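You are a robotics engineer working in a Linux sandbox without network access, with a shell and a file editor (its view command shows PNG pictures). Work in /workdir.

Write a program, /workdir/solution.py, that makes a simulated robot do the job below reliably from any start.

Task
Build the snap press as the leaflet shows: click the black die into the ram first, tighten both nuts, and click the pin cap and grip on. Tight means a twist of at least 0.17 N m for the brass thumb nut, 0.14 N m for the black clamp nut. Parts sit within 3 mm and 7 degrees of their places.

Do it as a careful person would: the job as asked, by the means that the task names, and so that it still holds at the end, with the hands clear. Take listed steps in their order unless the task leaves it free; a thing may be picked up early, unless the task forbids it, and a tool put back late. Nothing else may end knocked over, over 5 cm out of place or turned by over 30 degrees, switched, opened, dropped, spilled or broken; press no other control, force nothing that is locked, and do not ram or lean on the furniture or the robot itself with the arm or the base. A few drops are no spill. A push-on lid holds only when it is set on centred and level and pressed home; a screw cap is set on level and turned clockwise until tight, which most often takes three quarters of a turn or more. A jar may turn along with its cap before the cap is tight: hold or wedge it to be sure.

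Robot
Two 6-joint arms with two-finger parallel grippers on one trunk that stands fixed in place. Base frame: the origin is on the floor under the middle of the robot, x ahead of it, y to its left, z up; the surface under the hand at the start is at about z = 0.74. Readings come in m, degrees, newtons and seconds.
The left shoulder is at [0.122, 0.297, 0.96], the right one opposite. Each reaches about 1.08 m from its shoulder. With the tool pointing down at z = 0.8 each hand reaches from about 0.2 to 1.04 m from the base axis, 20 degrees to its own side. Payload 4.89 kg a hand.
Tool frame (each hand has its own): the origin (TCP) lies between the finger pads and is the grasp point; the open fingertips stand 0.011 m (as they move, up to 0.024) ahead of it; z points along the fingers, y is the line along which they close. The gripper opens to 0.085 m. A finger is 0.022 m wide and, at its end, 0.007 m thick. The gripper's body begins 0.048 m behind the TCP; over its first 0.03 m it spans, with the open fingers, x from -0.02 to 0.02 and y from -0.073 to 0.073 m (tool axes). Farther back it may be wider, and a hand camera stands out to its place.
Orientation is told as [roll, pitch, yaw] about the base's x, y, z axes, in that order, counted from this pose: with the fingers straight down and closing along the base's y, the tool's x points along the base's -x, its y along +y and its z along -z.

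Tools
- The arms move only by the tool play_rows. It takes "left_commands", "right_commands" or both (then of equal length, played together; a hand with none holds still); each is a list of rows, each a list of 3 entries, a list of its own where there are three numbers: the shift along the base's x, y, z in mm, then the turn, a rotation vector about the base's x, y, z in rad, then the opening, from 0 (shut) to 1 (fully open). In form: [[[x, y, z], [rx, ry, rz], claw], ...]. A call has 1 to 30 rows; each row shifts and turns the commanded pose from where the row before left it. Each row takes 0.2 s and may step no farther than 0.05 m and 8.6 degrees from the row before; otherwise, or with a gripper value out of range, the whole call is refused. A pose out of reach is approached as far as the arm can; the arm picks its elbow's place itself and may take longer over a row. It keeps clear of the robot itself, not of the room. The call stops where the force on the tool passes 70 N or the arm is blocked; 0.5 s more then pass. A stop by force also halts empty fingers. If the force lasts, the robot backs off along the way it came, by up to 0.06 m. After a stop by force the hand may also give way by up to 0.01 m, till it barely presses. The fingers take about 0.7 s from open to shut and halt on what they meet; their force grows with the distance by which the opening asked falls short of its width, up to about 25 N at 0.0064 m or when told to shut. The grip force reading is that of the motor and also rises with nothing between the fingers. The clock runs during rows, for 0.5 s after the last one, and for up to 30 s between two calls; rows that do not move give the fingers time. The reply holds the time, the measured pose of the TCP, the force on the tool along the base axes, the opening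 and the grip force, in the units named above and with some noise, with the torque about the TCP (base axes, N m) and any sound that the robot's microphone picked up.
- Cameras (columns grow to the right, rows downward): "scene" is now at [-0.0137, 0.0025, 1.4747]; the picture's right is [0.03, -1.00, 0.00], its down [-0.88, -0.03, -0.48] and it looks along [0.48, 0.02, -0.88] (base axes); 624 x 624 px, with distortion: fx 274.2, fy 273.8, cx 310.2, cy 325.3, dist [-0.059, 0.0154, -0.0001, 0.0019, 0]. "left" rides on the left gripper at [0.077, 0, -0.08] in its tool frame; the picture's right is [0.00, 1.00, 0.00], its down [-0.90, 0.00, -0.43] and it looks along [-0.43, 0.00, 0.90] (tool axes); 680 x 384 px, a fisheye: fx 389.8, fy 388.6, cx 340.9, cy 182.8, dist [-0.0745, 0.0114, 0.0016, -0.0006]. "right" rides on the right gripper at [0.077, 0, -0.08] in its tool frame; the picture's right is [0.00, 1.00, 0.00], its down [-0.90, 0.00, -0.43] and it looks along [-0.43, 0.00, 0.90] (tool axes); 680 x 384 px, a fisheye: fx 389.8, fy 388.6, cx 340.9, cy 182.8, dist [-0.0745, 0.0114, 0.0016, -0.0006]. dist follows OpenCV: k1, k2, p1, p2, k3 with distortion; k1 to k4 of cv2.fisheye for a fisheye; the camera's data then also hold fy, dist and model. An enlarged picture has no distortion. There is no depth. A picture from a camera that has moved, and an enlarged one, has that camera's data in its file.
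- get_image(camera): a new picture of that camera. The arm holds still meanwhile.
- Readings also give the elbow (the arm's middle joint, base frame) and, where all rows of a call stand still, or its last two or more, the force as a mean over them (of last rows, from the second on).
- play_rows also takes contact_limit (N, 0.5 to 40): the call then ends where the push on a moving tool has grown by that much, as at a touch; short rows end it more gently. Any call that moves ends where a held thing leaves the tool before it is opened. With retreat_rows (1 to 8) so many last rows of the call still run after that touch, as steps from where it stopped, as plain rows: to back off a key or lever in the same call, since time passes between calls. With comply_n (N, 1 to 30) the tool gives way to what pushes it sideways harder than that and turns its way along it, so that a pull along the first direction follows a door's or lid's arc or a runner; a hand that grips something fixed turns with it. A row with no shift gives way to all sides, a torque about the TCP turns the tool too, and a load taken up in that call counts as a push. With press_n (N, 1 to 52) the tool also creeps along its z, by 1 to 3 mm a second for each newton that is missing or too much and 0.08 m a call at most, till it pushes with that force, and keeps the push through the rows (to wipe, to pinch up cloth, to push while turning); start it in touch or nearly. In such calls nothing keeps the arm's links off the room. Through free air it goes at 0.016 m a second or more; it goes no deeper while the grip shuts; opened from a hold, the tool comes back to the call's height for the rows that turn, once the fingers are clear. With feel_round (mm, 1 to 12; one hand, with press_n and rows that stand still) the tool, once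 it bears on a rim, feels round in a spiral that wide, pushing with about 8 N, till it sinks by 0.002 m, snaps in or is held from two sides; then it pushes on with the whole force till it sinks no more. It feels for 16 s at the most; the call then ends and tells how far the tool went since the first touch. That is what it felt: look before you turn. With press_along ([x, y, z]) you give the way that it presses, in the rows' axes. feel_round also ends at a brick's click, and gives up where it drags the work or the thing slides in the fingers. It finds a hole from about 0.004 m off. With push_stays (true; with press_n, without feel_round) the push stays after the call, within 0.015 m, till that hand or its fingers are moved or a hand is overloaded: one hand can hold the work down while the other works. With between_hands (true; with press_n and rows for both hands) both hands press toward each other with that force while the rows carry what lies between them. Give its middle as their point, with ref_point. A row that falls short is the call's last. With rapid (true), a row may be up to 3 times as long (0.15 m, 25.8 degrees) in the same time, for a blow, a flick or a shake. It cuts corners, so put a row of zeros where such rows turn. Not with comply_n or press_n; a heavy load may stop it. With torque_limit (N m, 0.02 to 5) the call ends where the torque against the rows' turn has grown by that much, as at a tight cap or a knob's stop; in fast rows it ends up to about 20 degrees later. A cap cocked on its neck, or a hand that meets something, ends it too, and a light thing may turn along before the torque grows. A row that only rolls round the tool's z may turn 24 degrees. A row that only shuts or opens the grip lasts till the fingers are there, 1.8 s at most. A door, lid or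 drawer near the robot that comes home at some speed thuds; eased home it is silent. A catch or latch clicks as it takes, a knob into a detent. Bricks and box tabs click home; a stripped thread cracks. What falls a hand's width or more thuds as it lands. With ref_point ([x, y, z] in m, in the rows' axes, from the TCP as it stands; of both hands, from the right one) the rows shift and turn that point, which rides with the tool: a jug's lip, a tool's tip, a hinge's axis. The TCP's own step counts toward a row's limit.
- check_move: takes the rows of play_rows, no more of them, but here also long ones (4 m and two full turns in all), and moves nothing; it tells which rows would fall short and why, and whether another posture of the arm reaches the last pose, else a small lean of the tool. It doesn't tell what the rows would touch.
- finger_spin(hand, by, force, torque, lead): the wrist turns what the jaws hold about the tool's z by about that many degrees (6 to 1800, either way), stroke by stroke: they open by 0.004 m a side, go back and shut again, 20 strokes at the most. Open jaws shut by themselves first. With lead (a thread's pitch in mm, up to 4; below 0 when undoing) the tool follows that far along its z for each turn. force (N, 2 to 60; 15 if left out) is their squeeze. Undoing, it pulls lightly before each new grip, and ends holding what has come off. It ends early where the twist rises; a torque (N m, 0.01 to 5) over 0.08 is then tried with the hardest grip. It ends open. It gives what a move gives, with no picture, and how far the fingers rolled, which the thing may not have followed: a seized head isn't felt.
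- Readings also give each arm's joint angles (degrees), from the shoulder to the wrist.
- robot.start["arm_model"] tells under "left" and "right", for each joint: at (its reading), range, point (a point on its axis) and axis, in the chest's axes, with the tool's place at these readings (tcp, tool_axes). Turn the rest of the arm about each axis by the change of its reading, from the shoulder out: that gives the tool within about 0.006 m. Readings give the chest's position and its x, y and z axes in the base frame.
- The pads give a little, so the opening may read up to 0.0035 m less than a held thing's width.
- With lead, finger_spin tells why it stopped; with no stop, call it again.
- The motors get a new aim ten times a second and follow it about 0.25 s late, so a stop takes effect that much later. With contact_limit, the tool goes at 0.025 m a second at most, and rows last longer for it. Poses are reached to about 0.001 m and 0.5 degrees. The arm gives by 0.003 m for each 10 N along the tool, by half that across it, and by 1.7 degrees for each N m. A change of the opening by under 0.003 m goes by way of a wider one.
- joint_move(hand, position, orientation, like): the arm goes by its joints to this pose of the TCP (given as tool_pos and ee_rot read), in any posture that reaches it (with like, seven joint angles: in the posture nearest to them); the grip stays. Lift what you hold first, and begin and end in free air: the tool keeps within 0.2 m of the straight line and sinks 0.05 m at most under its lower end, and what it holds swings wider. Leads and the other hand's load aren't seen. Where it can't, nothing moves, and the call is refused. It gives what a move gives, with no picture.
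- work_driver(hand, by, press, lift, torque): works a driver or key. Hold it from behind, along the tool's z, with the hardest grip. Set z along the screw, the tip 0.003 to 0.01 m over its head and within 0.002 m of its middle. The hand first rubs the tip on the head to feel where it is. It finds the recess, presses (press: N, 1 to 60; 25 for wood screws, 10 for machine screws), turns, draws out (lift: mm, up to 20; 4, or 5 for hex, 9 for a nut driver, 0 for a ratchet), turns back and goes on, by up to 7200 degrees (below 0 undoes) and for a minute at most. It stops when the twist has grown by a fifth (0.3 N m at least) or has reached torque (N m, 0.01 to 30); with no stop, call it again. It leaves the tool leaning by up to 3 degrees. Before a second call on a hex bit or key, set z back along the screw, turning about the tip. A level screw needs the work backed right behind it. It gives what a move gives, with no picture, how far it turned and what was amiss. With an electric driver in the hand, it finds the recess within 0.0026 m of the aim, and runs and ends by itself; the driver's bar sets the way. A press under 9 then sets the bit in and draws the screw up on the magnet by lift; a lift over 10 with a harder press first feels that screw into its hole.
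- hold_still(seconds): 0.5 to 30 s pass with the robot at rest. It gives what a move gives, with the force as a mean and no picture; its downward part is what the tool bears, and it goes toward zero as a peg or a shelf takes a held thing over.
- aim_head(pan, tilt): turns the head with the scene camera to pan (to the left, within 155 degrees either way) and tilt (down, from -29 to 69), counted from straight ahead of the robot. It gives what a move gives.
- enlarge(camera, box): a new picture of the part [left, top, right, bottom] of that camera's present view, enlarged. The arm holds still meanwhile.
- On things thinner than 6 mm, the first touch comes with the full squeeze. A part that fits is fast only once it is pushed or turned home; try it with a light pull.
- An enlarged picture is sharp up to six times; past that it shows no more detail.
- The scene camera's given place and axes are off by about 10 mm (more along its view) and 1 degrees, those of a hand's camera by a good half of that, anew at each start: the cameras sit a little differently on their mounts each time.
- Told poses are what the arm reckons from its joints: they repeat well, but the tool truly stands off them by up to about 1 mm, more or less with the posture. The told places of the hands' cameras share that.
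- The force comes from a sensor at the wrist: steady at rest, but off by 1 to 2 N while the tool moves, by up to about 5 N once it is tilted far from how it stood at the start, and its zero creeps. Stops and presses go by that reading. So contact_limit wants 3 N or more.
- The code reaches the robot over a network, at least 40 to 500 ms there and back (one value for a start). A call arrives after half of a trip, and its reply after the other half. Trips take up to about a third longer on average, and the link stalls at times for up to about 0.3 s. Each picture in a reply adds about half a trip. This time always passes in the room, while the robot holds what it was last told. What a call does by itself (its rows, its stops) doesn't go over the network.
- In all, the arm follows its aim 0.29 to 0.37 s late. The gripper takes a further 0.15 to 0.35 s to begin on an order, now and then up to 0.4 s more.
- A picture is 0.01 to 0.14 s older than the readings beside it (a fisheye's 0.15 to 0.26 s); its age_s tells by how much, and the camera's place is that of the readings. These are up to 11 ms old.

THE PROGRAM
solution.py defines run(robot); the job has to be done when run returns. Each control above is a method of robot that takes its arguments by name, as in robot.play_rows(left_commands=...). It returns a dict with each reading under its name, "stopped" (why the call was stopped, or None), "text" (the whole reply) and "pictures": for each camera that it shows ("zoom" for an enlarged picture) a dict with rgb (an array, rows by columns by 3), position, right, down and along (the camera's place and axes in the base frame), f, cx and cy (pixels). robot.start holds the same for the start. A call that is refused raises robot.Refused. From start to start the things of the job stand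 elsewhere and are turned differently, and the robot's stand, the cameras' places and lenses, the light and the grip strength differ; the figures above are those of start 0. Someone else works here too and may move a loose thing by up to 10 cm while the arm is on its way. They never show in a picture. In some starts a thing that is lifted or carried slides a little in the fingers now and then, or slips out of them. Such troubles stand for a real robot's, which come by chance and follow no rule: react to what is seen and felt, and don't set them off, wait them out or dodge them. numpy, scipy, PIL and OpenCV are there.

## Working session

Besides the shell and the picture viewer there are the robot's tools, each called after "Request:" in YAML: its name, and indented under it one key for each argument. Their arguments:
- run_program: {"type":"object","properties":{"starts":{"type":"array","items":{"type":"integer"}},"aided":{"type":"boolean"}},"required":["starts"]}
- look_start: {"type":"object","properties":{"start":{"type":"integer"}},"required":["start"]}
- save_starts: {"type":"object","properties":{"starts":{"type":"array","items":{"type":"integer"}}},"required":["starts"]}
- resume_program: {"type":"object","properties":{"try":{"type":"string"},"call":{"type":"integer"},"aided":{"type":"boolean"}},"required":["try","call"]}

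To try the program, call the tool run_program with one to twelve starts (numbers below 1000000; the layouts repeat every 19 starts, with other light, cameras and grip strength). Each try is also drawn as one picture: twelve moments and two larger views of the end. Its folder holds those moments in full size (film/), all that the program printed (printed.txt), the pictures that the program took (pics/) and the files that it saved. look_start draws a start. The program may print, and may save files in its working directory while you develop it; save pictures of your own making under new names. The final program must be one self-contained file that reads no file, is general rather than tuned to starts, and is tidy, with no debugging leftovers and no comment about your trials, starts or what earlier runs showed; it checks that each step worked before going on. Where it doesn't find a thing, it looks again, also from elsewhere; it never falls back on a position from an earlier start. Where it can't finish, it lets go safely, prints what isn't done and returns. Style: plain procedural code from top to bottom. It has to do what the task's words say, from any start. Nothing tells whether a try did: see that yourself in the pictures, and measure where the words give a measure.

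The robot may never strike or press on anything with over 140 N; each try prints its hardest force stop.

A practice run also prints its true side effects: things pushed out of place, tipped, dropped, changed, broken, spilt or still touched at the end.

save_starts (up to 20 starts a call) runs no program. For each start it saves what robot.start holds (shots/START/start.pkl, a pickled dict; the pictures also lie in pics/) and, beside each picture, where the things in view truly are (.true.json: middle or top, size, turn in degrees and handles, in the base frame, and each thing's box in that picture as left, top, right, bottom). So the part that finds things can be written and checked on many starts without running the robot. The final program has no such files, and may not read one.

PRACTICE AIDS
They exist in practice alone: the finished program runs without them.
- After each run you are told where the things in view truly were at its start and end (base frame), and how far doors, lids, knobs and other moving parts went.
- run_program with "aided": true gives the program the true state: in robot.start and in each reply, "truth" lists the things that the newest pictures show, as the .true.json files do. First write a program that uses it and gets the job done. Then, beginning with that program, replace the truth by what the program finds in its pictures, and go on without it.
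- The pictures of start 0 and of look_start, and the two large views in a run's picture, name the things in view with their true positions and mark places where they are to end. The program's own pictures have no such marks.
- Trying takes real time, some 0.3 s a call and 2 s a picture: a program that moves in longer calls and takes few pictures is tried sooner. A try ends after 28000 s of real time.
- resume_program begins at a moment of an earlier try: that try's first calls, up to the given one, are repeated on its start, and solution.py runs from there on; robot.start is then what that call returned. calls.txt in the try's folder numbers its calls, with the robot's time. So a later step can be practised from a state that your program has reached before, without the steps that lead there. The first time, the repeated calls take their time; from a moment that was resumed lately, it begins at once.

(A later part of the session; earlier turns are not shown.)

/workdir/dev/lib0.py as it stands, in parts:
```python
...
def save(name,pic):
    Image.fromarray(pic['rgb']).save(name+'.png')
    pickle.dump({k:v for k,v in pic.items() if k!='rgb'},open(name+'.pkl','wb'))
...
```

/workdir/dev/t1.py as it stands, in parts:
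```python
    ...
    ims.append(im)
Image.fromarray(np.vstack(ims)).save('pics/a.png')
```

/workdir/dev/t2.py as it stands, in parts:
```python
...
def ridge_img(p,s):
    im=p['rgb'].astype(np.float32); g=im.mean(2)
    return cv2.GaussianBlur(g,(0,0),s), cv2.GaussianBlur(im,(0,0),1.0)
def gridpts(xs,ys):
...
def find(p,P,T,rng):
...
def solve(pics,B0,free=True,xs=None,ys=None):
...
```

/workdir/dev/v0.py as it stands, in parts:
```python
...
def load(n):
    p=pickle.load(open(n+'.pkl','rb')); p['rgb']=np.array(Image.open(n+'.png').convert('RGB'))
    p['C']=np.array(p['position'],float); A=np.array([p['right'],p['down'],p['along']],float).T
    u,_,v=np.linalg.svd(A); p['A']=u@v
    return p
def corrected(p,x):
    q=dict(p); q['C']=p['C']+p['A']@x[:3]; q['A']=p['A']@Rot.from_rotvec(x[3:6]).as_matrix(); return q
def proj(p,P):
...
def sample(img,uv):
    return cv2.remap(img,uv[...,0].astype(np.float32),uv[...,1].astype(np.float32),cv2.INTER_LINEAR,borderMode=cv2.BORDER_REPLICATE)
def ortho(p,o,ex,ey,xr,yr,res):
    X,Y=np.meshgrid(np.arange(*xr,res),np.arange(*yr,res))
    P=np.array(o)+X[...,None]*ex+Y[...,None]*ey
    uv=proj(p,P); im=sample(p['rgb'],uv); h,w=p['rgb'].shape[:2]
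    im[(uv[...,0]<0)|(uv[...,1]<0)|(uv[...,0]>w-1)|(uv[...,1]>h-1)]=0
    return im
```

```bash
cd /workdir; cat > dev/t3.py <<'EOF'
import sys; sys.path.insert(0,'dev')
from t2 import *
def corr(p,x):
    q=corrected(p,x); q['f']=p['f']*(1+x[10]); q['fy']=p['fy']*(1+x[10]+x[15]); q['cx']=p['cx']+x[11]*100; q['cy']=p['cy']+x[12]*100; q['dist']=np.array(p['dist'])+[x[13],x[14],0,0]; return q
def solve2(pics,B0,mask):
    for p in pics: p['g']=ridge_img(p,0.7)
    x=np.zeros(16); x[2]=0.01
    P,T,I=gridpts(np.linspace(-.125,.125,6),np.linspace(-.4,.4,17))
    def world(x,idx=slice(None)): return P[idx]@Rot.from_rotvec([0,0,x[9]]).as_matrix().T+B0+x[6:9]
    for it,rng in enumerate((18,14,8,4,2,2)):
        M=[find(corr(p,x),world(x),T,rng) for p in pics]
        def res(x):
            r=[((proj(corr(p,x),world(x,i))-uv)*n).sum(1) for p,(i,uv,n) in zip(pics,M)]
            return np.concatenate(r+[x[10:]*np.where(np.array(mask)*(it>2),1,1e6)])
        o=least_squares(res,x,loss='soft_l1' if it<2 else 'cauchy',f_scale=max(0.3,rng/8),x_scale=0.001); x=o.x
    print('cam mm',x[:3]*1e3,'deg',np.degrees(x[3:6]),'board',(B0+x[6:9])*1e3,'%.2f'%np.degrees(x[9]),'intr',x[10:]*100,'med %.3f'%np.median(abs(o.fun)),len(o.fun))
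    D=[];E=[]
    for p,(i,uv,n) in zip(pics,M):
        q=corr(p,x); W=world(x,i)
        o=least_squares(lambda y:((proj(corrected(q,y),W)-uv)*n).sum(1),np.zeros(6),loss='cauchy',f_scale=0.3,x_scale=0.001)
        D.append(np.r_[q['A']@o.x[:3]*1e3,np.degrees(q['A']@o.x[3:])]); E.append(np.median(abs(o.fun)))
    print('   per-pic rms',np.sqrt(np.mean(np.square(D),0)),'%.3f'%np.mean(E))
    return x
if __name__=='__main__':
    R=[load(f'runs/004_start0/f{k}') for k in range(11)]+[load(f'runs/005_start0/cal_right{k}') for k in range(5)]
    for m in ([0]*6,[1,0,0,0,0,0],[1]*6): x=solve2(R,np.array([0.407,-0.05,0.749]),m)
    for s,B in ((0,[0.407,-0.05,0.749]),(4,[0.557,-0.05,0.749]),(10,[0.507,-0.05,0.749])):
      for h in('left','right'):
        L=[load(f'runs/005_start{s}/cal_{h}{k}') for k in range(5)]
        print(s,h)
        for m in ([0]*6,[1]*6): x=solve2(L,np.array(B),m)
EOF
time python3 dev/t3.py
```

```text
cam mm [-0.91  0.03 20.56] deg [-0.25 -0.4   0.29] board [407.28 -51.04 748.91] 0.04 intr [-0.  0.  0. -0. -0.  0.] med 0.259 6677
   per-pic rms [0.74 0.48 0.49 0.09 0.13 0.04] 0.181
cam mm [-0.91  0.04 20.62] deg [-0.25 -0.4   0.29] board [407.29 -51.04 748.92] 0.04 intr [-0.02  0.    0.   -0.    0.    0.  ] med 0.260 6677
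   per-pic rms [0.74 0.48 0.48 0.09 0.13 0.04] 0.180
cam mm [-0.96 -0.03 20.24] deg [-0.38 -0.19  0.29] board [407.28 -51.04 748.85] 0.04 intr [ 0.21  1.27  0.72 -0.58  0.52  0.02] med 0.253 6679
   per-pic rms [0.7  0.51 0.46 0.1  0.13 0.04] 0.176
0 left
cam mm [ 2.06  5.65 13.32] deg [0.72 0.05 0.47] board [406.64 -51.28 749.75] -0.04 intr [ 0. -0.  0.  0.  0.  0.] med 0.235 2286
   per-pic rms [0.76 0.48 0.33 0.1  0.14 0.03] 0.204
cam mm [ 2.01  5.21 12.12] deg [0.6  0.09 0.46] board [406.63 -51.28 749.57] -0.03 intr [ 0.37  0.23  0.24 -0.05 -0.13  0.11] med 0.227 2284
   per-pic rms [0.87 0.58 0.43 0.12 0.16 0.03] 0.192
0 right
cam mm [-0.96  0.27 20.42] deg [-0.2  -0.39  0.26] board [407.17 -51.02 748.97] 0.08 intr [-0.  0.  0. -0. -0. -0.] med 0.231 2356
   per-pic rms [0.48 0.31 0.33 0.08 0.1  0.03] 0.199
cam mm [-1.08  0.17 20.14] deg [-0.41 -0.09  0.25] board [407.15 -51.03 748.9 ] 0.10 intr [ 0.27  1.76  1.13 -0.75  0.65  0.01] med 0.207 2355
   per-pic rms [0.41 0.33 0.23 0.07 0.09 0.03] 0.192
4 left
cam mm [2.36 0.95 4.25] deg [-0.21  0.44 -0.59] board [556.39 -49.73 749.11] 0.37 intr [ 0.  0. -0.  0. -0.  0.] med 0.245 2482
   per-pic rms [0.96 0.71 0.43 0.11 0.17 0.04] 0.212
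cam mm [2.28 0.66 3.54] deg [-0.22  0.47 -0.6 ] board [556.4  -49.73 748.99] 0.38 intr [ 0.25  0.1  -0.24 -0.06 -0.09  0.03] med 0.241 2479
   per-pic rms [0.97 0.7  0.46 0.11 0.17 0.04] 0.212
4 right
cam mm [-1.18  1.53 11.  ] deg [0.21 0.01 0.1 ] board [556.86 -50.71 749.65] 0.24 intr [ 0.  0. -0.  0.  0. -0.] med 0.235 2411
   per-pic rms [0.91 0.51 0.19 0.06 0.18 0.03] 0.207
cam mm [-1.23  1.47 10.13] deg [0.2  0.07 0.11] board [556.86 -50.71 749.51] 0.24 intr [ 0.49  0.29  0.01 -0.9   0.72 -0.06] med 0.212 2417
   per-pic rms [0.84 0.5  0.19 0.06 0.16 0.02] 0.210
10 left
cam mm [  5.98   2.48 -12.89] deg [ 0.39 -0.95 -0.52] board [506.67 -50.93 750.07] -0.10 intr [ 0. -0.  0.  0.  0.  0.] med 0.248 2545
   per-pic rms [0.92 0.51 0.3  0.08 0.17 0.04] 0.209
cam mm [  5.94   1.77 -14.97] deg [ 0.22 -0.91 -0.53] board [506.67 -50.94 749.86] -0.07 intr [ 0.65  0.17  0.27 -0.38  0.08  0.16] med 0.225 2549
   per-pic rms [0.95 0.74 0.32 0.12 0.17 0.05] 0.203
10 right
cam mm [ 0.03 -5.56 -6.72] deg [ 0.08 -0.25 -0.62] board [507.61 -50.67 749.5 ] -0.09 intr [ 0.  0.  0.  0.  0. -0.] med 0.243 2667
   per-pic rms [0.91 0.5  0.16 0.1  0.17 0.05] 0.206
cam mm [-0.02 -5.62 -7.81] deg [ 0.01 -0.14 -0.61] board [507.61 -50.66 749.32] -0.10 intr [ 0.52  0.67  0.43 -0.89  0.73 -0.03] med 0.233 2668
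   per-pic rms [0.84 0.55 0.2  0.11 0.15 0.04] 0.197
real	0m9.794s
user	0m17.741s
sys	0m0.142s
```

```bash
cd /workdir; cat > dev/t4.py <<'EOF'
import sys; sys.path.insert(0,'dev')
from t2 import *
from scipy.sparse import lil_matrix
sets=[([load(f'runs/004_start0/f{k}') for k in range(11)]+[load(f'runs/005_start0/cal_right{k}') for k in range(5)],[-0.91,0.03,20.56,-0.25,-0.4,0.29,407.28,-51.04,748.91,0.04])]
for s,h,x in ((0,'left',[2.06,5.65,13.32,0.72,0.05,0.47,406.64,-51.28,749.75,-0.04]),(4,'left',[2.36,0.95,4.25,-0.21,0.44,-0.59,556.39,-49.73,749.11,.37]),(4,'right',[-1.18,1.53,11,.21,.01,.1,556.86,-50.71,749.65,.24]),(10,'left',[5.98,2.48,-12.89,.39,-.95,-.52,506.67,-50.93,750.07,-.1]),(10,'right',[.03,-5.56,-6.72,.08,-.25,-.62,507.61,-50.67,749.5,-.09])):
    sets.append(([load(f'runs/005_start{s}/cal_{h}{k}') for k in range(5)],x))
xs=np.linspace(-.125,.125,6); ys=np.linspace(-.4,.4,17)
P,T,I=gridpts(xs,ys); N=np.abs(np.cross(T,[0,0,1]))
sc=np.array([1e-3]*3+[np.pi/180]*3+[1e-3]*3+[np.pi/180])
pics=[(p,k) for k,(ps,_) in enumerate(sets) for p in ps]
for p,_ in pics: p['g']=ridge_img(p,0.7)
ns=len(sets); x=np.concatenate([np.zeros(23+6)]+[np.array(s[1])*sc for s in sets]+[np.zeros(6*len(pics))])
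def world(x,k,idx=slice(None)):
    s=x[29+10*k:39+10*k]; return (P[idx]+N[idx]*x[:23][I[idx]][:,None])@Rot.from_rotvec([0,0,s[9]]).as_matrix().T+s[6:9]
def cam(x,j):
    p,k=pics[j]; q=corrected(corrected(p,x[29+10*k:35+10*k]),x[29+10*ns+6*j:][:6])
    y=x[23:29]; q['f']=p['f']*(1+y[0]); q['fy']=p['fy']*(1+y[0]+y[5]); q['cx']=p['cx']+y[1]*100; q['cy']=p['cy']+y[2]*100; q['dist']=np.array(p['dist'])+[y[3],y[4],0,0]
    return q
for rng,wi in ((3,1e6),(2,1e6),(2,1)):
    M=[find(cam(x,j),world(x,pics[j][1]),T,rng) for j in range(len(pics))]
    def res(x):
        r=[((proj(cam(x,j),world(x,pics[j][1],i))-uv)*n).sum(1) for j,(i,uv,n) in enumerate(M)]
        return np.concatenate(r+[(x[29+10*ns:].reshape(-1,6)*([0.2/0.0003]*3+[0.2/0.001]*3)).ravel(),[x[:6].sum()*1e3,x[6:23].sum()*1e3],x[23:29]*wi])
    n=len(res(x)); Sp=lil_matrix((n,len(x))); o=0
    for j,(i,uv,_) in enumerate(M):
        k=pics[j][1]; sl=slice(o,o+len(i)); o+=len(i); Sp[sl,:29]=1; Sp[sl,29+10*k:39+10*k]=1; Sp[sl,29+10*ns+6*j:35+10*ns+6*j]=1
    for a in range(6*len(pics)): Sp[o+a,29+10*ns+a]=1
    Sp[-8:,:29]=1
    from scipy.optimize._numdiff import approx_derivative
    for it in range(4):
        r=res(x); J=approx_derivative(res,x,method='2-point',abs_step=1e-7,sparsity=Sp.tocsr()); w=np.ones(n); w[:o]=1/(1+(r[:o]/0.3)**2)
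        H=(J.T@J.multiply(w[:,None])).toarray(); x=x-np.linalg.solve(H,J.T@(w*r))
    print('med',np.median(abs(r[:o])),(xs+x[:6])*1e3,(ys+x[6:23])*1e3,x[23:29]*100)
    if rng==2:
      for k in range(ns): print(x[29+10*k:39+10*k]/sc)
    print(np.sqrt((x[29+10*ns:].reshape(-1,6)**2).mean(0))/sc[:6])
EOF
time python3 dev/t4.py
```

```text
med 0.13486711279849334 [-125.15  -75.14  -25.11   24.92   74.97  125.51] [-400.96 -350.29 -299.76 -249.76 -200.53 -150.07  -99.86  -49.56   -0.28   49.94  100.11  150.53  199.36  249.82  300.28  350.83  400.2 ] [ 0.  0.  0. -0. -0. -0.]
[0.21 0.16 0.16 0.05 0.04 0.03]
med 0.12561714781074368 [-125.13  -75.13  -25.1    24.91   74.96  125.5 ] [-400.9  -350.24 -299.71 -249.72 -200.51 -150.07  -99.84  -49.54   -0.31   49.93  100.11  150.53  199.33  249.79  300.24  350.78  400.14] [ 0.  0.  0. -0. -0. -0.]
[ -0.77   0.31  19.87  -0.28  -0.44   0.33 407.5  -51.23 749.63  -0.02]
[  2.2    5.65  12.33   0.68   0.04   0.45 406.56 -51.11 750.57  -0.04]
[  2.34   1.13   3.43  -0.2    0.37  -0.31 556.03 -50.33 749.76   0.07]
[ -0.91   1.55  10.73   0.21  -0.09   0.39 557.17 -51.13 749.77  -0.08]
[  6.05   2.67 -13.43   0.4   -0.94  -0.55 506.78 -50.85 750.26  -0.08]
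[  0.33  -5.34  -7.56   0.08  -0.29  -0.52 507.73 -50.61 750.15  -0.2 ]
[0.22 0.17 0.16 0.06 0.04 0.03]
med 0.1240559851483648 [-124.98  -75.03  -25.05   24.89   74.86  125.3 ] [-400.2  -349.68 -299.24 -249.34 -200.2  -149.83  -99.67  -49.44   -0.28   49.92  100.02  150.36  199.06  249.4   299.72  350.1   399.32] [ 0.39  0.48  0.34 -0.27  0.08  0.01]
[ -0.79   0.09  19.13  -0.37  -0.36   0.35 407.43 -51.37 749.63  -0.04]
[  2.19   5.49  11.38   0.58   0.11   0.43 406.46 -51.11 750.83  -0.02]
[  2.33   0.94   2.52  -0.29   0.44  -0.32 555.94 -50.32 749.96   0.08]
[ -0.92   1.38   9.78   0.12  -0.01   0.39 557.04 -51.23 749.98  -0.07]
[  6.08   2.5  -14.37   0.31  -0.88  -0.55 506.68 -50.86 750.45  -0.07]
[  0.32  -5.55  -8.48  -0.02  -0.21  -0.52 507.61 -50.71 750.31  -0.2 ]
[0.21 0.19 0.17 0.06 0.04 0.03]
real	0m5.319s
user	0m5.074s
sys	0m0.411s
```

```bash
cd /workdir; cat >> dev/v0.py <<'EOF'
def rays(p,uv):
    uv=np.asarray(uv,float); x=(uv[...,0]-p['cx'])/p['f']; y=(uv[...,1]-p['cy'])/p.get('fy',p['f'])
    if p.get('model')=='fisheye':
        d=np.hypot(x,y)+1e-12; k=p['dist']; t=d.copy()
        for _ in range(8): t=d/(1+k[0]*t**2+k[1]*t**4+k[2]*t**6+k[3]*t**8)
        s=np.tan(t)/d; x=x*s; y=y*s
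    D=np.stack([x,y,np.ones_like(x)],-1)@p['A'].T
    return D/np.linalg.norm(D,axis=-1,keepdims=True)
EOF
cat > dev/t5.py <<'EOF'
import sys; sys.path.insert(0,'dev')
from v0 import *
np.set_printoptions(precision=4,suppress=True,linewidth=200)
for k in (0,1,2,3,7,9):
    f=load(f'runs/004_start0/f{k}'); z=load(f'runs/004_start0/z{k}')
    U,V=np.meshgrid(np.arange(240,442),np.arange(82,284)); uv=np.stack([U,V],-1)
    w=sample(cv2.GaussianBlur(z['rgb'],(0,0),1.5),proj(z,z['C']+rays(f,uv)))
    a=cv2.cvtColor(w,cv2.COLOR_RGB2GRAY).astype(np.float32); b=cv2.cvtColor(f['rgb'][82:284,240:442],cv2.COLOR_RGB2GRAY).astype(np.float32)
    _,M=cv2.findTransformECC(a,b,np.eye(2,3,dtype=np.float32),cv2.MOTION_AFFINE,(3,200,1e-7),None,3)
    print(M[:,:2].ravel(), M@[101,101,1]-101, z['f'],z['cx'],z['cy'],z['age_s'],f['age_s'])
EOF
python3 dev/t5.py
```

```text
[ 1.0002 -0.0004  0.      0.9996] [-0.7334 -0.6109] 921.9 339.6 339.2 0.166 0.185
[1.0001 0.0001 0.0001 0.9986] [-0.7035 -0.5916] 921.9 339.6 339.2 0.182 0.174
[ 0.9997  0.     -0.0005  0.9994] [-0.6364 -0.861 ] 921.9 339.6 339.2 0.188 0.18
[1.0008 0.0002 0.002  1.0011] [-0.5661 -0.419 ] 921.9 339.6 339.2 0.175 0.187
[ 1.0001 -0.0004  0.0019  0.9975] [-0.4178 -0.633 ] 921.9 339.6 339.2 0.189 0.171
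[1.0013 0.0031 0.0009 0.9979] [-0.8303 -0.566 ] 921.9 339.6 339.2 0.18 0.182
```

```bash
cd /workdir; cat > dev/meas.py <<'EOF'
import sys; sys.path.insert(0,'dev')
from v0 import *
np.set_printoptions(precision=2,suppress=True,linewidth=200)
sc=np.array([1e-3]*3+[np.pi/180]*3)
CAL={(0,'right'):[-0.77,0.31,19.87,-0.28,-0.44,0.33],(0,'left'):[2.2,5.65,12.33,0.68,0.04,0.45],(4,'left'):[2.34,1.13,3.43,-0.2,0.37,-0.31],(4,'right'):[-0.91,1.55,10.73,0.21,-0.09,0.39],(10,'left'):[6.05,2.67,-13.43,0.4,-0.94,-0.55],(10,'right'):[0.33,-5.34,-7.56,0.08,-0.29,-0.52]}
def cl(n,s,h):
    p=corrected(load(n),np.array(CAL[s,h])*sc)
    if p.get('model') is None: p['A']=p['A']@Rot.from_rotvec([-0.6/390,0.6/390,0]).as_matrix()
    p['C']=p['C']*1000
    return p
def ruler(p,o,ex,ey,xr,yr,px=600):
    res=max(xr[1]-xr[0],yr[1]-yr[0])/px
    im=ortho(p,o,np.array(ex,float),-np.array(ey,float),xr,(-yr[1],-yr[0]),res); ov=im.copy()
    st=10 if res>0.1 else 5
    for x in np.arange(np.ceil(xr[0]/st)*st,xr[1],st):
        u=int(round((x-xr[0])/res)); cv2.line(ov,(u,0),(u,im.shape[0]),(255,255,255) if x%50 else (255,0,255),1); cv2.putText(im,'%d'%x,(u+1,10),0,0.33,(255,255,0))
    for y in np.arange(np.ceil(yr[0]/st)*st,yr[1],st):
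        v=int(round((yr[1]-y)/res)); cv2.line(ov,(0,v),(im.shape[1],v),(255,255,255) if y%50 else (255,0,255),1); cv2.putText(im,'%d'%y,(1,v-1),0,0.33,(255,255,0))
    return cv2.addWeighted(im,0.75,ov,0.25,0)
def tile(ims,cols,name='pics/a.png'):
    h=max(i.shape[0] for i in ims); w=max(i.shape[1] for i in ims); rows=-(-len(ims)//cols)
    W=np.zeros((h*rows,w*cols,3),np.uint8)
    for k,i in enumerate(ims): W[h*(k//cols):h*(k//cols)+i.shape[0],w*(k%cols):w*(k%cols)+i.shape[1]]=i
    Image.fromarray(W).save(name)
EOF
cat > dev/t6.py <<'EOF'
from meas import *
O=np.array([437.3,-50.5,749.3])
d='runs/004_start0/'; e='runs/005_start0/'
H=np.array([450,92,749.3])
ims=[ruler(cl(d+'z6',0,'right'),O,[1,0,0],[0,0,1],(-95,95),(-20,130),900),
ruler(cl(d+'z0',0,'right'),O+[0,0,14],[1,0,0],[0,1,0],(-95,95),(-75,75),900),
ruler(cl(e+'press_head2',0,'left'),H,[1,0,0],[0,0,1],(-80,80),(-15,110),900),
ruler(cl(e+'press_head0',0,'left'),H+[0,0,36],[1,0,0],[0,1,0],(-80,80),(-50,50),900)]
tile(ims,2)
EOF
cd /workdir; PYTHONPATH=dev python3 dev/t6.py
```

```text
Traceback (most recent call last):
  File "/workdir/dev/t6.py", line 1, in <module>
    from meas import *
  File "/workdir/dev/meas.py", line 2, in <module>
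    from v0 import *
  File "/workdir/dev/v0.py", line 1, in <module>
    import numpy as np, pickle, cv2
ModuleNotFoundError: No module named 'cv2'
```

View /workdir/pics/a.png

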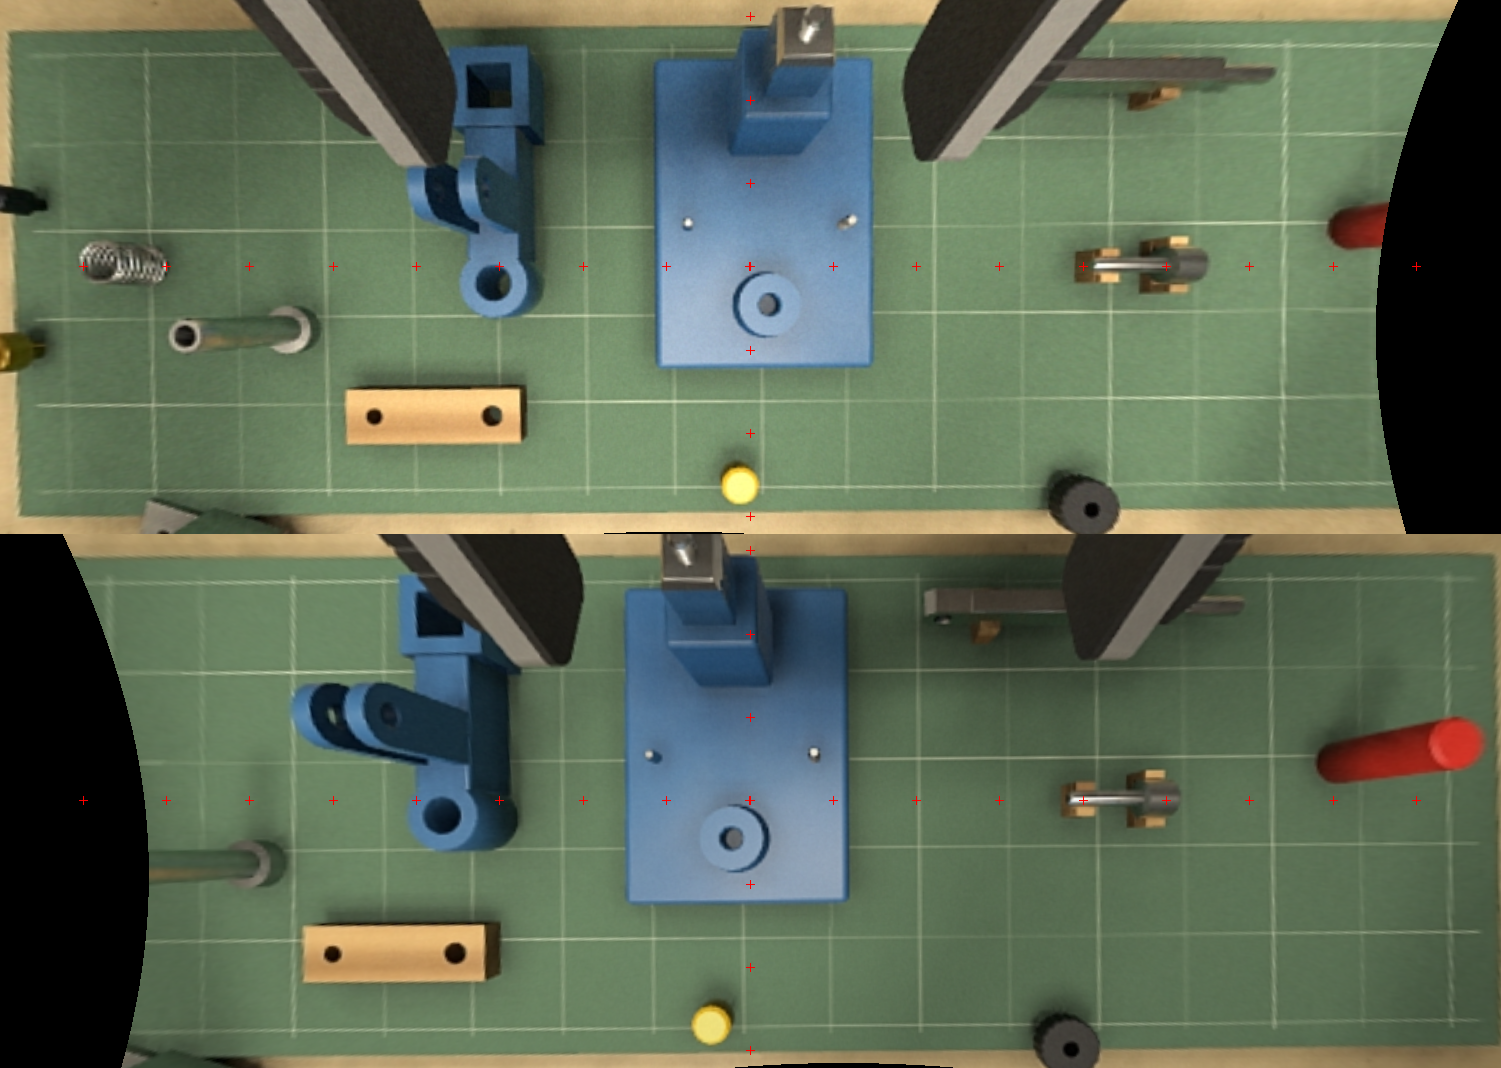

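```bash
cd /workdir; rm pics/a.png; python3 dev/t6.py; python3 -c "import cv2,numpy,scipy;print(cv2.__version__,numpy.__version__,scipy.__version__)"
```

```text
4.12.0 2.3.5 1.16.1
```

View /workdir/pics/a.png

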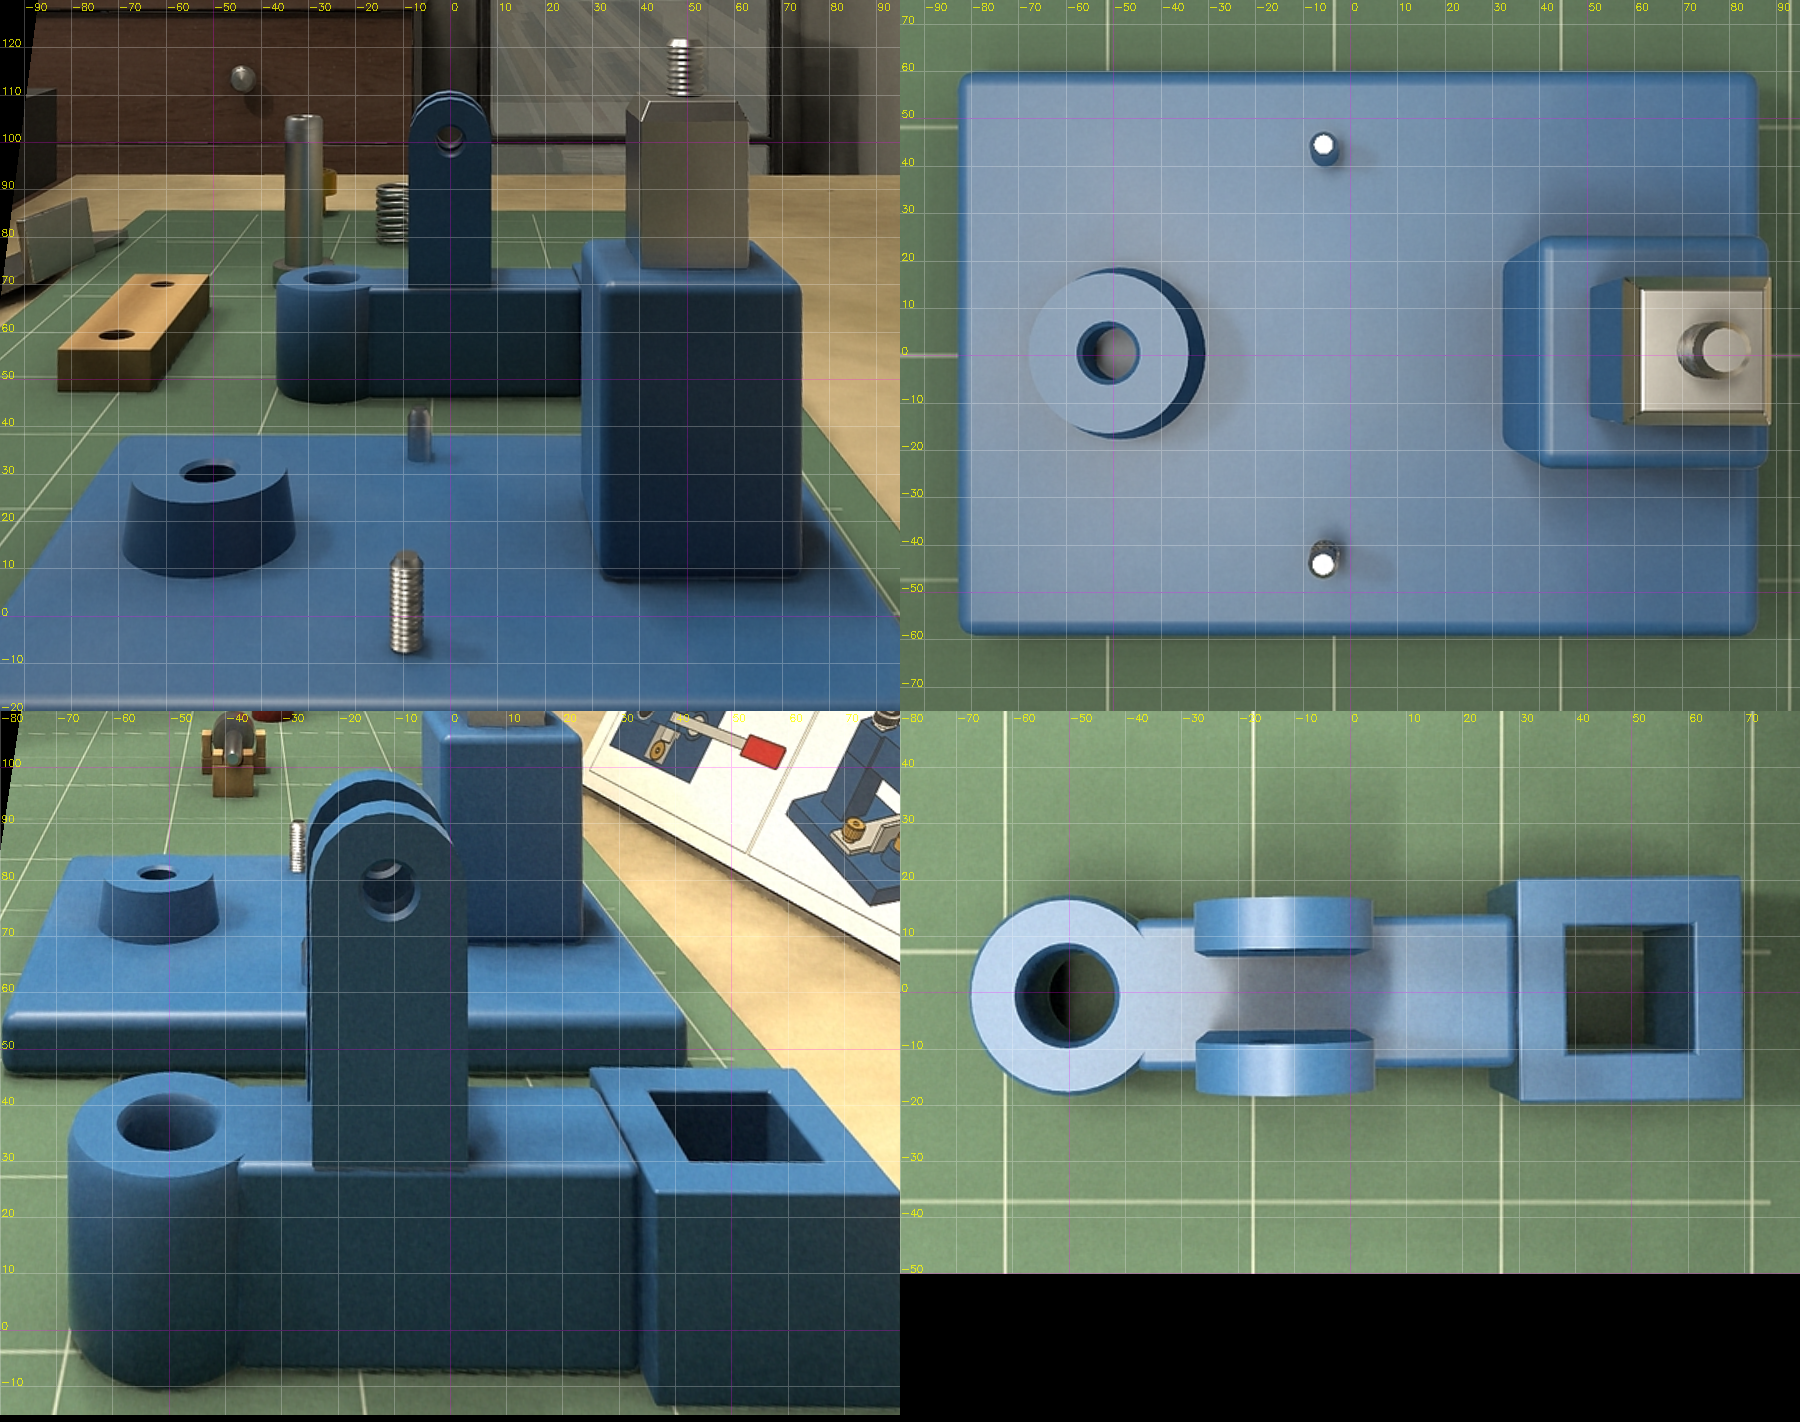

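```bash
cd /workdir; mkdir -p src; cat > src/10_math.py <<'EOF'
# ---------------------------------------------------------------- poses (4 x 4, in mm)

def unit(v):
    v = np.asarray(v, float)
    return v / (np.linalg.norm(v, axis=-1, keepdims=True) + 1e-12)


def turn(axis, degrees):
    return Rotation.from_rotvec(unit(axis) * np.radians(degrees)).as_matrix()


def pose(place=(0, 0, 0), axes=None):
    T = np.eye(4)
    T[:3, 3] = place
    if axes is not None:
        T[:3, :3] = axes
    return T


def inv(T):
    return pose(-T[:3, :3].T @ T[:3, 3], T[:3, :3].T)


def apply(T, points):
    return np.asarray(points, float) @ T[:3, :3].T + T[:3, 3]


def shifted(T, by):
    return pose(T[:3, 3] + by, T[:3, :3])


def turned(T, R, about):
    return pose(about + R @ (T[:3, 3] - about), R @ T[:3, :3])


def nudged(T, step):
    """T shifted by step[:3] and turned about its own origin by the rotation vector step[3:]."""
    return pose(T[:3, 3] + step[:3], Rotation.from_rotvec(step[3:6]).as_matrix() @ T[:3, :3])


def rotvec(R):
    return Rotation.from_matrix(R).as_rotvec()


def angle(a, b):
    return np.degrees(np.arccos(np.clip(unit(a) @ unit(b), -1, 1)))


def swing(a, b):
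    """The least rotation that takes direction a to direction b."""
    axis = np.cross(unit(a), unit(b))
    if np.linalg.norm(axis) < 1e-6:
        axis = np.cross(a, X if abs(unit(a)[0]) < 0.9 else Y)
    return turn(axis, angle(a, b))


def level(degrees):
    return np.array([np.cos(np.radians(degrees)), np.sin(np.radians(degrees)), 0.0])


def heading(v):
    return np.degrees(np.arctan2(v[1], v[0]))


def wrap(degrees):
    return (degrees + 180) % 360 - 180


EOF
cat > src/20_mesh.py <<'EOF'
# ---------------------------------------------------------------- shapes

def loft(loops, T=np.eye(4), closed=True):
    """A surface through a row of loops: its triangles, and points along its edges with the normals on both sides."""
    loops = apply(T, np.array(loops, float))
    onward = np.roll(loops, -1, 1)
    a, b, c, d = loops[:-1], onward[:-1], onward[1:], loops[1:]
    normal = unit(np.cross(c - a, d - b))
    rings = (loops[1:-1], onward[1:-1], normal[:-1], normal[1:])
    seams = (a, d, np.roll(normal, 1, 1), normal)
    start, end, n1, n2 = [np.vstack([r.reshape(-1, 3), s.reshape(-1, 3)]) for r, s in zip(rings, seams)]
    length = np.linalg.norm(end - start, axis=1)
    bend = (n1 * n2).sum(1)
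    count = np.where((length > 0.05) & (bend < 0.9999), (length / 1.6 + 0.83).astype(int).clip(1), 0)
    edge = np.repeat(np.arange(len(count)), count)
    share = np.concatenate([(np.arange(n) + 0.5) / n for n in count if n])[:, None]
    tri = np.vstack([np.stack(t, 2).reshape(-1, 3, 3) for t in ((a, b, c), (a, c, d))])
    area = np.linalg.norm(np.cross(tri[:, 1] - tri[:, 0], tri[:, 2] - tri[:, 0]), axis=1)
    return dict(tri=tri[(area > 1e-6) & closed], point=start[edge] * (1 - share) + end[edge] * share,
                tangent=unit(end - start)[edge], n1=n1[edge], n2=n2[edge], sharp=(bend < 0.9)[edge])


def ring(radius, z, n=28):
    a = np.arange(n) * 2 * np.pi / n
    return np.stack([radius * np.cos(a), radius * np.sin(a), np.full(n, z)], 1)


def square(half_x, half_y, z):
    return [[half_x, -half_y, z], [half_x, half_y, z], [-half_x, half_y, z], [-half_x, -half_y, z]]


def lathe(profile, T=np.eye(4), n=28):
    return loft([ring(r, z, n) for r, z in profile], T)


def prism(outline, z0, z1, T=np.eye(4)):
    outline = np.array(outline, float)
    middle = np.tile(outline.mean(0), (len(outline), 1))
    return loft([np.c_[o, np.full(len(o), z)] for o, z in ((middle, z0), (outline, z0), (outline, z1), (middle, z1))], T)


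def box(x0, x1, y0, y1, z0, z1):
    return prism([[x1, y0], [x1, y1], [x0, y1], [x0, y0]], z0, z1)


def mouth(radius, place, facing):
    """The rim of a hole in a flat face: an edge to look for, with no body."""
    T = pose(np.array(place) + 0.02 * np.array(facing), swing(Z, facing))
    rim = loft([ring(radius + 0.01, 0), ring(radius, 0), ring(radius, -0.01)], T, closed=False)
    rim["n2"] = rim["n1"]
    return rim


def join(*pieces):
    return {key: np.concatenate([p[key] for p in pieces]) for key in ("tri", "point", "tangent", "n1", "n2", "sharp")}


def placed(shape, T):
    R = T[:3, :3]
    return dict(tri=apply(T, shape["tri"]), point=apply(T, shape["point"]), tangent=shape["tangent"] @ R.T,
                n1=shape["n1"] @ R.T, n2=shape["n2"] @ R.T, sharp=shape["sharp"])


EOF
cat > src/30_vision.py <<'EOF'
# ---------------------------------------------------------------- cameras and edges

def project(view, points):
    q = (np.asarray(points, float) - view["T"][:3, 3]) @ view["T"][:3, :3]
    depth = np.maximum(q[..., 2], 1e-3)
    x, y = q[..., 0] / depth, q[..., 1] / depth
    k = view["dist"]
    if view["model"] == "fisheye":
        r = np.hypot(x, y) + 1e-12
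        t = np.arctan(r)
        s = t * (1 + k[0] * t ** 2 + k[1] * t ** 4 + k[2] * t ** 6 + k[3] * t ** 8) / r
        x, y = x * s, y * s
    elif view["model"] == "radial":
        r2 = np.minimum(x * x + y * y, 4)
        s = 1 + k[0] * r2 + k[1] * r2 ** 2 + k[4] * r2 ** 3
        x, y = x * s + 2 * k[2] * x * y + k[3] * (r2 + 2 * x * x), y * s + k[2] * (r2 + 2 * y * y) + 2 * k[3] * x * y
    uv = np.stack([view["f"] * x + view["cx"], view["fy"] * y + view["cy"]], -1)
    return np.where(q[..., 2:] > 1, uv, -1e4).clip(-1e4, 1e4)


def inside(view, uv, margin=0):
    h, w = view["rgb"].shape[:2]
    return (uv[..., 0] >= margin) & (uv[..., 0] <= w - 1 - margin) & (uv[..., 1] >= margin) & (uv[..., 1] <= h - 1 - margin)


def sample(image, uv):
    uv = uv.astype(np.float32)
    return cv2.remap(image, uv[..., 0], uv[..., 1], cv2.INTER_LINEAR, borderMode=cv2.BORDER_REPLICATE)


def hidden(points, eye, tri):
    """Which of the points lie behind any of the triangles, seen from the eye."""
    a, b, c = tri[:, 0] - eye, tri[:, 1] - eye, tri[:, 2] - eye
    normal = np.cross(b - a, c - a)
    reach = (normal * a).sum(1)
    front = reach < 0
    a, b, c, normal, reach = a[front], b[front], c[front], normal[front], reach[front]
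    far = np.linalg.norm(points - eye, axis=1)
    ray = (points - eye) / far[:, None]
    hit = (ray @ np.cross(a, b).T < 0) & (ray @ np.cross(b, c).T < 0) & (ray @ np.cross(c, a).T < 0)
    return (hit & ((ray @ normal.T) * (far[:, None] - 0.7) < reach)).any(1)


def outline(shape, T, view, screens=None, most=260):
    """Indices of the shape's edge points that show in the view; screens are triangles of things in the way."""
    eye = apply(inv(T), view["T"][:3, 3])
    ray = unit(eye - shape["point"])
    f1, f2 = (ray * shape["n1"]).sum(1), (ray * shape["n2"]).sum(1)
    index = np.flatnonzero(((f1 > 0) != (f2 > 0)) | (shape["sharp"] & (f1 > 0.02)))
    index = index[np.abs((ray[index] * shape["tangent"][index]).sum(1)) < 0.97]
    index = index[inside(view, project(view, apply(T, shape["point"][index])), 4)]
    if len(index) > most:
        index = index[np.linspace(0, len(index) - 1, most).astype(int)]
    index = index[~hidden(shape["point"][index], eye, shape["tri"])]
    if screens is not None and len(screens):
        index = index[~hidden(apply(T, shape["point"][index]), view["T"][:3, 3], screens)]
    return index


def across(shape, T, view, index):
    """Where edge points fall in the view, the direction across the edge there, and the pixels to a mm."""
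    points = apply(T, shape["point"][index])
    uv = project(view, points)
    along = unit(project(view, points + 0.1 * shape["tangent"][index] @ T[:3, :3].T) - uv)
    return uv, along[:, ::-1] * [-1, 1], view["f"] / np.linalg.norm(T[:3, 3] - view["T"][:3, 3])


def slopes(view, blur):
    """The colour gradients of a view at one of a few scales."""
    blur = 1.0 if blur < 1.5 else 2.0 if blur < 3 else 4.0
    if blur not in view["slopes"]:
        soft = cv2.GaussianBlur(np.sqrt(view["rgb"].astype(np.float32) + 8), (0, 0), blur)
        view["slopes"][blur] = [cv2.Sobel(soft, -1, dx, 1 - dx, ksize=1) * (1.3 * blur) for dx in (1, 0)]
    return view["slopes"][blur]


def edginess(view, uv, normal, offsets, blur):
    """How strong an edge of the right direction is, at the offsets across each point."""
    at = uv[:, None] + offsets[None, :, None] * normal[:, None]
    gx, gy = (sample(g, at) for g in slopes(view, blur))
    nx, ny = normal[:, 0, None, None], normal[:, 1, None, None]
    return np.maximum(np.linalg.norm(gx * nx + gy * ny, axis=2) - np.linalg.norm(gy * nx - gx * ny, axis=2), 0)


def match(view, uv, normal, reach):
    """For each point the best edge within about reach pixels across it: its offset and a weight."""
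    step = max(0.5, reach / 10)
    offsets = np.arange(-int(1.5 * reach / step + 2), int(1.5 * reach / step + 2) + 1) * step
    e = edginess(view, uv, normal, offsets, reach / 6)
    mid = e[:, 1:-1]
    worth = ((mid > e[:, :-2]) & (mid >= e[:, 2:])) * mid ** 2 / (mid ** 2 + EDGE ** 2)
    best = (worth * np.sqrt(np.sqrt(mid)) * np.exp(-0.8 * (offsets[1:-1] / reach) ** 2)).argmax(1)
    rows = np.arange(len(uv))
    low, top, high = e[rows, best], e[rows, best + 1], e[rows, best + 2]
    fine = np.clip(0.5 * (low - high) / np.minimum(low - 2 * top + high, -1e-6), -0.5, 0.5)
    return offsets[best + 1] + fine * step, worth[rows, best]


EOF
cat > src/00_head.py <<'EOF'
import cv2
import numpy as np
from scipy.spatial.transform import Rotation

X, Y, Z = np.eye(3)
EDGE = 0.45


EOF
cat > dev/dims.py <<'EOF'
import sys; sys.path.insert(0,'dev')
from meas import cl, tile, Image
for f in ('00_head','10_math','20_mesh','30_vision'): exec(open(f'src/{f}.py').read())
np.set_printoptions(precision=2,suppress=True,linewidth=200)
def V(n,s,h):
    p=cl(n,s,h); return dict(rgb=p['rgb'],T=pose(p['C'],p['A']),f=p['f'],fy=p.get('fy',p['f']),cx=p['cx'],cy=p['cy'],dist=p.get('dist'),model=p.get('model'),slopes={})
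def overlay(view,shape,T,size=480,crop=True,screens=None,im=None):
    im=view['rgb'].copy() if im is None else im
    i=outline(shape,T,view,screens,most=900); uv=project(view,apply(T,shape['point'][i]))
    lo=np.zeros(2); w=max(im.shape)
    if crop and len(i): c=(uv.max(0)+uv.min(0))/2; w=(uv.max(0)-uv.min(0)).max()*1.15+10; lo=c-w/2
    k=size/w; im=cv2.warpAffine(im,np.array([[k,0,-lo[0]*k],[0,k,-lo[1]*k]]),(size,size),flags=cv2.INTER_CUBIC)
    for u in (uv-lo)*k: cv2.circle(im,(int(u[0]*16),int(u[1]*16)),14,(255,0,255),-1,cv2.LINE_AA,4)
    return im[::-1,::-1]
def dimfit(make,par,fixed,Ts,views,dofs,reaches=(3,2,1.5,1,0.7,0.5,0.4,0.3),slack=0.25):
    """views: list of (view,k) k index into Ts"""
    names=[k for k in par if k not in fixed]; par=dict(par); par0=dict(par); Ts=[T.copy() for T in Ts]
    off=np.zeros((len(views),2)); n=len(names); N=n+6*len(Ts)+2*len(views)
    for reach in reaches:
        sh=make(**par); ds=[(make(**{**par,k:par[k]+1e-3})['point']-sh['point'])/1e-3 for k in names]
        Js=[];rs=[];ws=[]
        for j,(v,k) in enumerate(views):
            v=dict(v); T=Ts[k]; i=outline(sh,T,v,most=700); uv,nr,s=across(sh,T,v,i); uv2=uv+off[j]*s
            d,w=match(v,uv2,nr,max(reach*s,1.2)); J=np.zeros((len(i),N)); P=sh['point'][i]
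            for a in range(n): J[:,a]=((project(v,apply(T,P+ds[a][i]*1e-3))-uv)*nr).sum(1)/1e-3/s
            for a in range(6):
                if dofs[k][a]: J[:,n+6*k+a]=((project(v,apply(nudged(T,np.eye(6)[a]*1e-4),P))-uv)*nr).sum(1)/1e-4/s
            J[:,n+6*len(Ts)+2*j:][:,:2]=nr
            Js.append(J); rs.append(d/s); ws.append(w)
        J=np.vstack(Js); r=np.concatenate(rs); w0=np.concatenate(ws); x=np.zeros(N)
        pri=np.r_[np.full(n,0.05),np.full(6*len(Ts),1e-3),np.full(2*len(views),0.6/slack**2)]; x0=np.r_[[par0[k]-par[k] for k in names],np.zeros(6*len(Ts)),-off.ravel()]
        for _ in range(6):
            w=w0/(1+((r-J@x)/(reach/2.5))**2); x=np.linalg.solve(J.T@(J*w[:,None])+np.diag(pri),J.T@(w*r)+pri*x0)
        for a,k in enumerate(names): par[k]+=x[a]
        Ts=[nudged(T,x[n+6*k:n+6*k+6]) for k,T in enumerate(Ts)]; off+=x[n+6*len(Ts):].reshape(-1,2)
    print(make.__name__,', '.join(f'{k}={par[k]:.2f}' for k in names),'| med %.3f'%np.median(abs(r[w0>0.5])),'off rms %.2f'%np.sqrt((off**2).mean()))
    for T in Ts: print('   at',T[:3,3],'x',T[:3,0]*100,'z',T[:3,2]*100)
    sh=make(**par); out=[]
    for j,(v,k) in enumerate(views):
        v=dict(v); s=v['f']/np.linalg.norm(Ts[k][:3,3]-v['T'][:3,3]); v['cx']+=off[j,0]*s; v['cy']+=off[j,1]*s; out.append((v,sh,Ts[k]))
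    return out
EOF
cat > dev/t7.py <<'EOF'
from dims import *
def frame(ph,ax,ar0,ar1,az,ah,px,py,dz,sz,pr,cx,cw,cz,pw,pz,ch,cin,tr,tz):
    return join(box(-85,85,-60,60,0,ph),lathe([(ar0,ph-1),(ar0,ph),(ar1,az),(ah,az),(ah-1,az-1),(ah-1,ph+1),(0,ph+1)],pose([ax,0,0])),
      lathe([(pr,ph-1),(pr,dz-2),(pr-1,dz),(0,dz)],pose([px,py,0])),lathe([(pr,ph-1),(pr,sz-2),(pr-1,sz),(0,sz)],pose([px,-py,0])),
      box(cx-cw,cx+cw,-cw,cw,ph,cz),loft([square(pw,pw,cz-1),square(pw,pw,cz),square(pw,pw,pz-ch),square(pw-cin,pw-cin,pz),square(0,0,pz)],pose([cx,0,0])),
      lathe([(tr,pz-1),(tr,tz-1),(tr-1,tz),(0,tz)],pose([cx,0,0])))
d='runs/004_start0/'; e='runs/005_start0/'
o=dimfit(frame,dict(ph=16,ax=-50,ar0=18,ar1=16,az=30,ah=6.3,px=-7,py=43,dz=28,sz=34,pr=3,cx=51,cw=20,cz=76,pw=11,pz=109,ch=3,cin=1.5,tr=4,tz=121),['ph'],[pose([437.3,-50.3,749.3])],[(V(d+f'z{k}',0,'right'),0) for k in range(11)],[[1,1,1,0,0,1]],reaches=(2,1.5,1,0.7,0.5,0.4,0.4))
ims=[overlay(*o[k],size=600) for k in (2,6,7)]
def head(br,bh,H,L,sw,sh,bw,ex,ez,er,g,t,eh):
    arc=[[ex+er*np.cos(a),ez+er*np.sin(a)] for a in np.linspace(0,np.pi,13)]+[[ex-er,H],[ex+er,H]]
    up=pose(axes=turn(X,90))
    return join(lathe([(bh-1,0),(br,0),(br,H),(bh,H),(bh-1,H-1),(bh-1,0)]),box(11,L-sw,-bw,bw,0,H),
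      loft([square(sh,sh,0),square(sw,sw,0),square(sw,sw,H),square(sh,sh,H),square(sh,sh,0),square(sw,sw,0)],pose([L,0,0])),
      prism(arc,g,t,up),prism(arc,-t,-g,up),mouth(eh,[ex,t,ez],Y),mouth(eh,[ex,-t,ez],-Y),mouth(eh,[ex,g,ez],-Y),mouth(eh,[ex,-g,ez],Y))
o=dimfit(head,dict(br=17,bh=9.2,H=36,L=100,sw=20,sh=11.4,bw=13,ex=39,ez=81,er=13,g=6.5,t=13.5,eh=5),[],[pose([399.3,91.3,749.3],turn(Z,1))],[(V(e+f'press_head{k}',0,'left'),0) for k in range(3)]+[(V(d+'z6',0,'right'),0),(V(d+'z7',0,'right'),0)],[[1,1,1,0,0,1]],reaches=(2,1.5,1,0.7,0.5,0.4,0.4))
ims+=[overlay(*o[k],size=600) for k in (0,1,2)]
tile(ims,3)
EOF
python3 dev/t7.py
```

```text
frame ax=-50.23, ar0=18.21, ar1=16.03, az=33.25, ah=6.39, px=-7.37, py=41.95, dz=31.39, sz=35.49, pr=2.92, cx=49.52, cw=19.19, cz=76.87, pw=10.92, pz=112.11, ch=3.84, cin=1.89, tr=3.99, tz=124.18 | med 0.206 off rms 0.60
   at [438.14 -50.22 747.  ] x [100.    -0.05   0.  ] z [  0.   0. 100.]Traceback (most recent call last):
  File "/workdir/dev/t7.py", line 16, in <module>
    o=dimfit(head,dict(br=17,bh=9.2,H=36,L=100,sw=20,sh=11.4,bw=13,ex=39,ez=81,er=13,g=6.5,t=13.5,eh=5),[],[pose([399.3,91.3,749.3],turn(Z,1))],[(V(e+f'press_head{k}',0,'left'),0) for k in range(3)]+[(V(d+'z6',0,'right'),0),(V(d+'z7',0,'right'),0)],[[1,1,1,0,0,1]],reaches=(2,1.5,1,0.7,0.5,0.4,0.4))
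  File "/workdir/dev/dims.py", line 20, in dimfit
    sh=make(**par); ds=[(make(**{**par,k:par[k]+1e-3})['point']-sh['point'])/1e-3 for k in names]
                         ~~~~~~~~~~~~~~~~~~~~~~~~~~~~~~~~~~~~~~^~~~~~~~~~~~
ValueError: operands could not be broadcast together with shapes (2998,3) (2970,3) 
```

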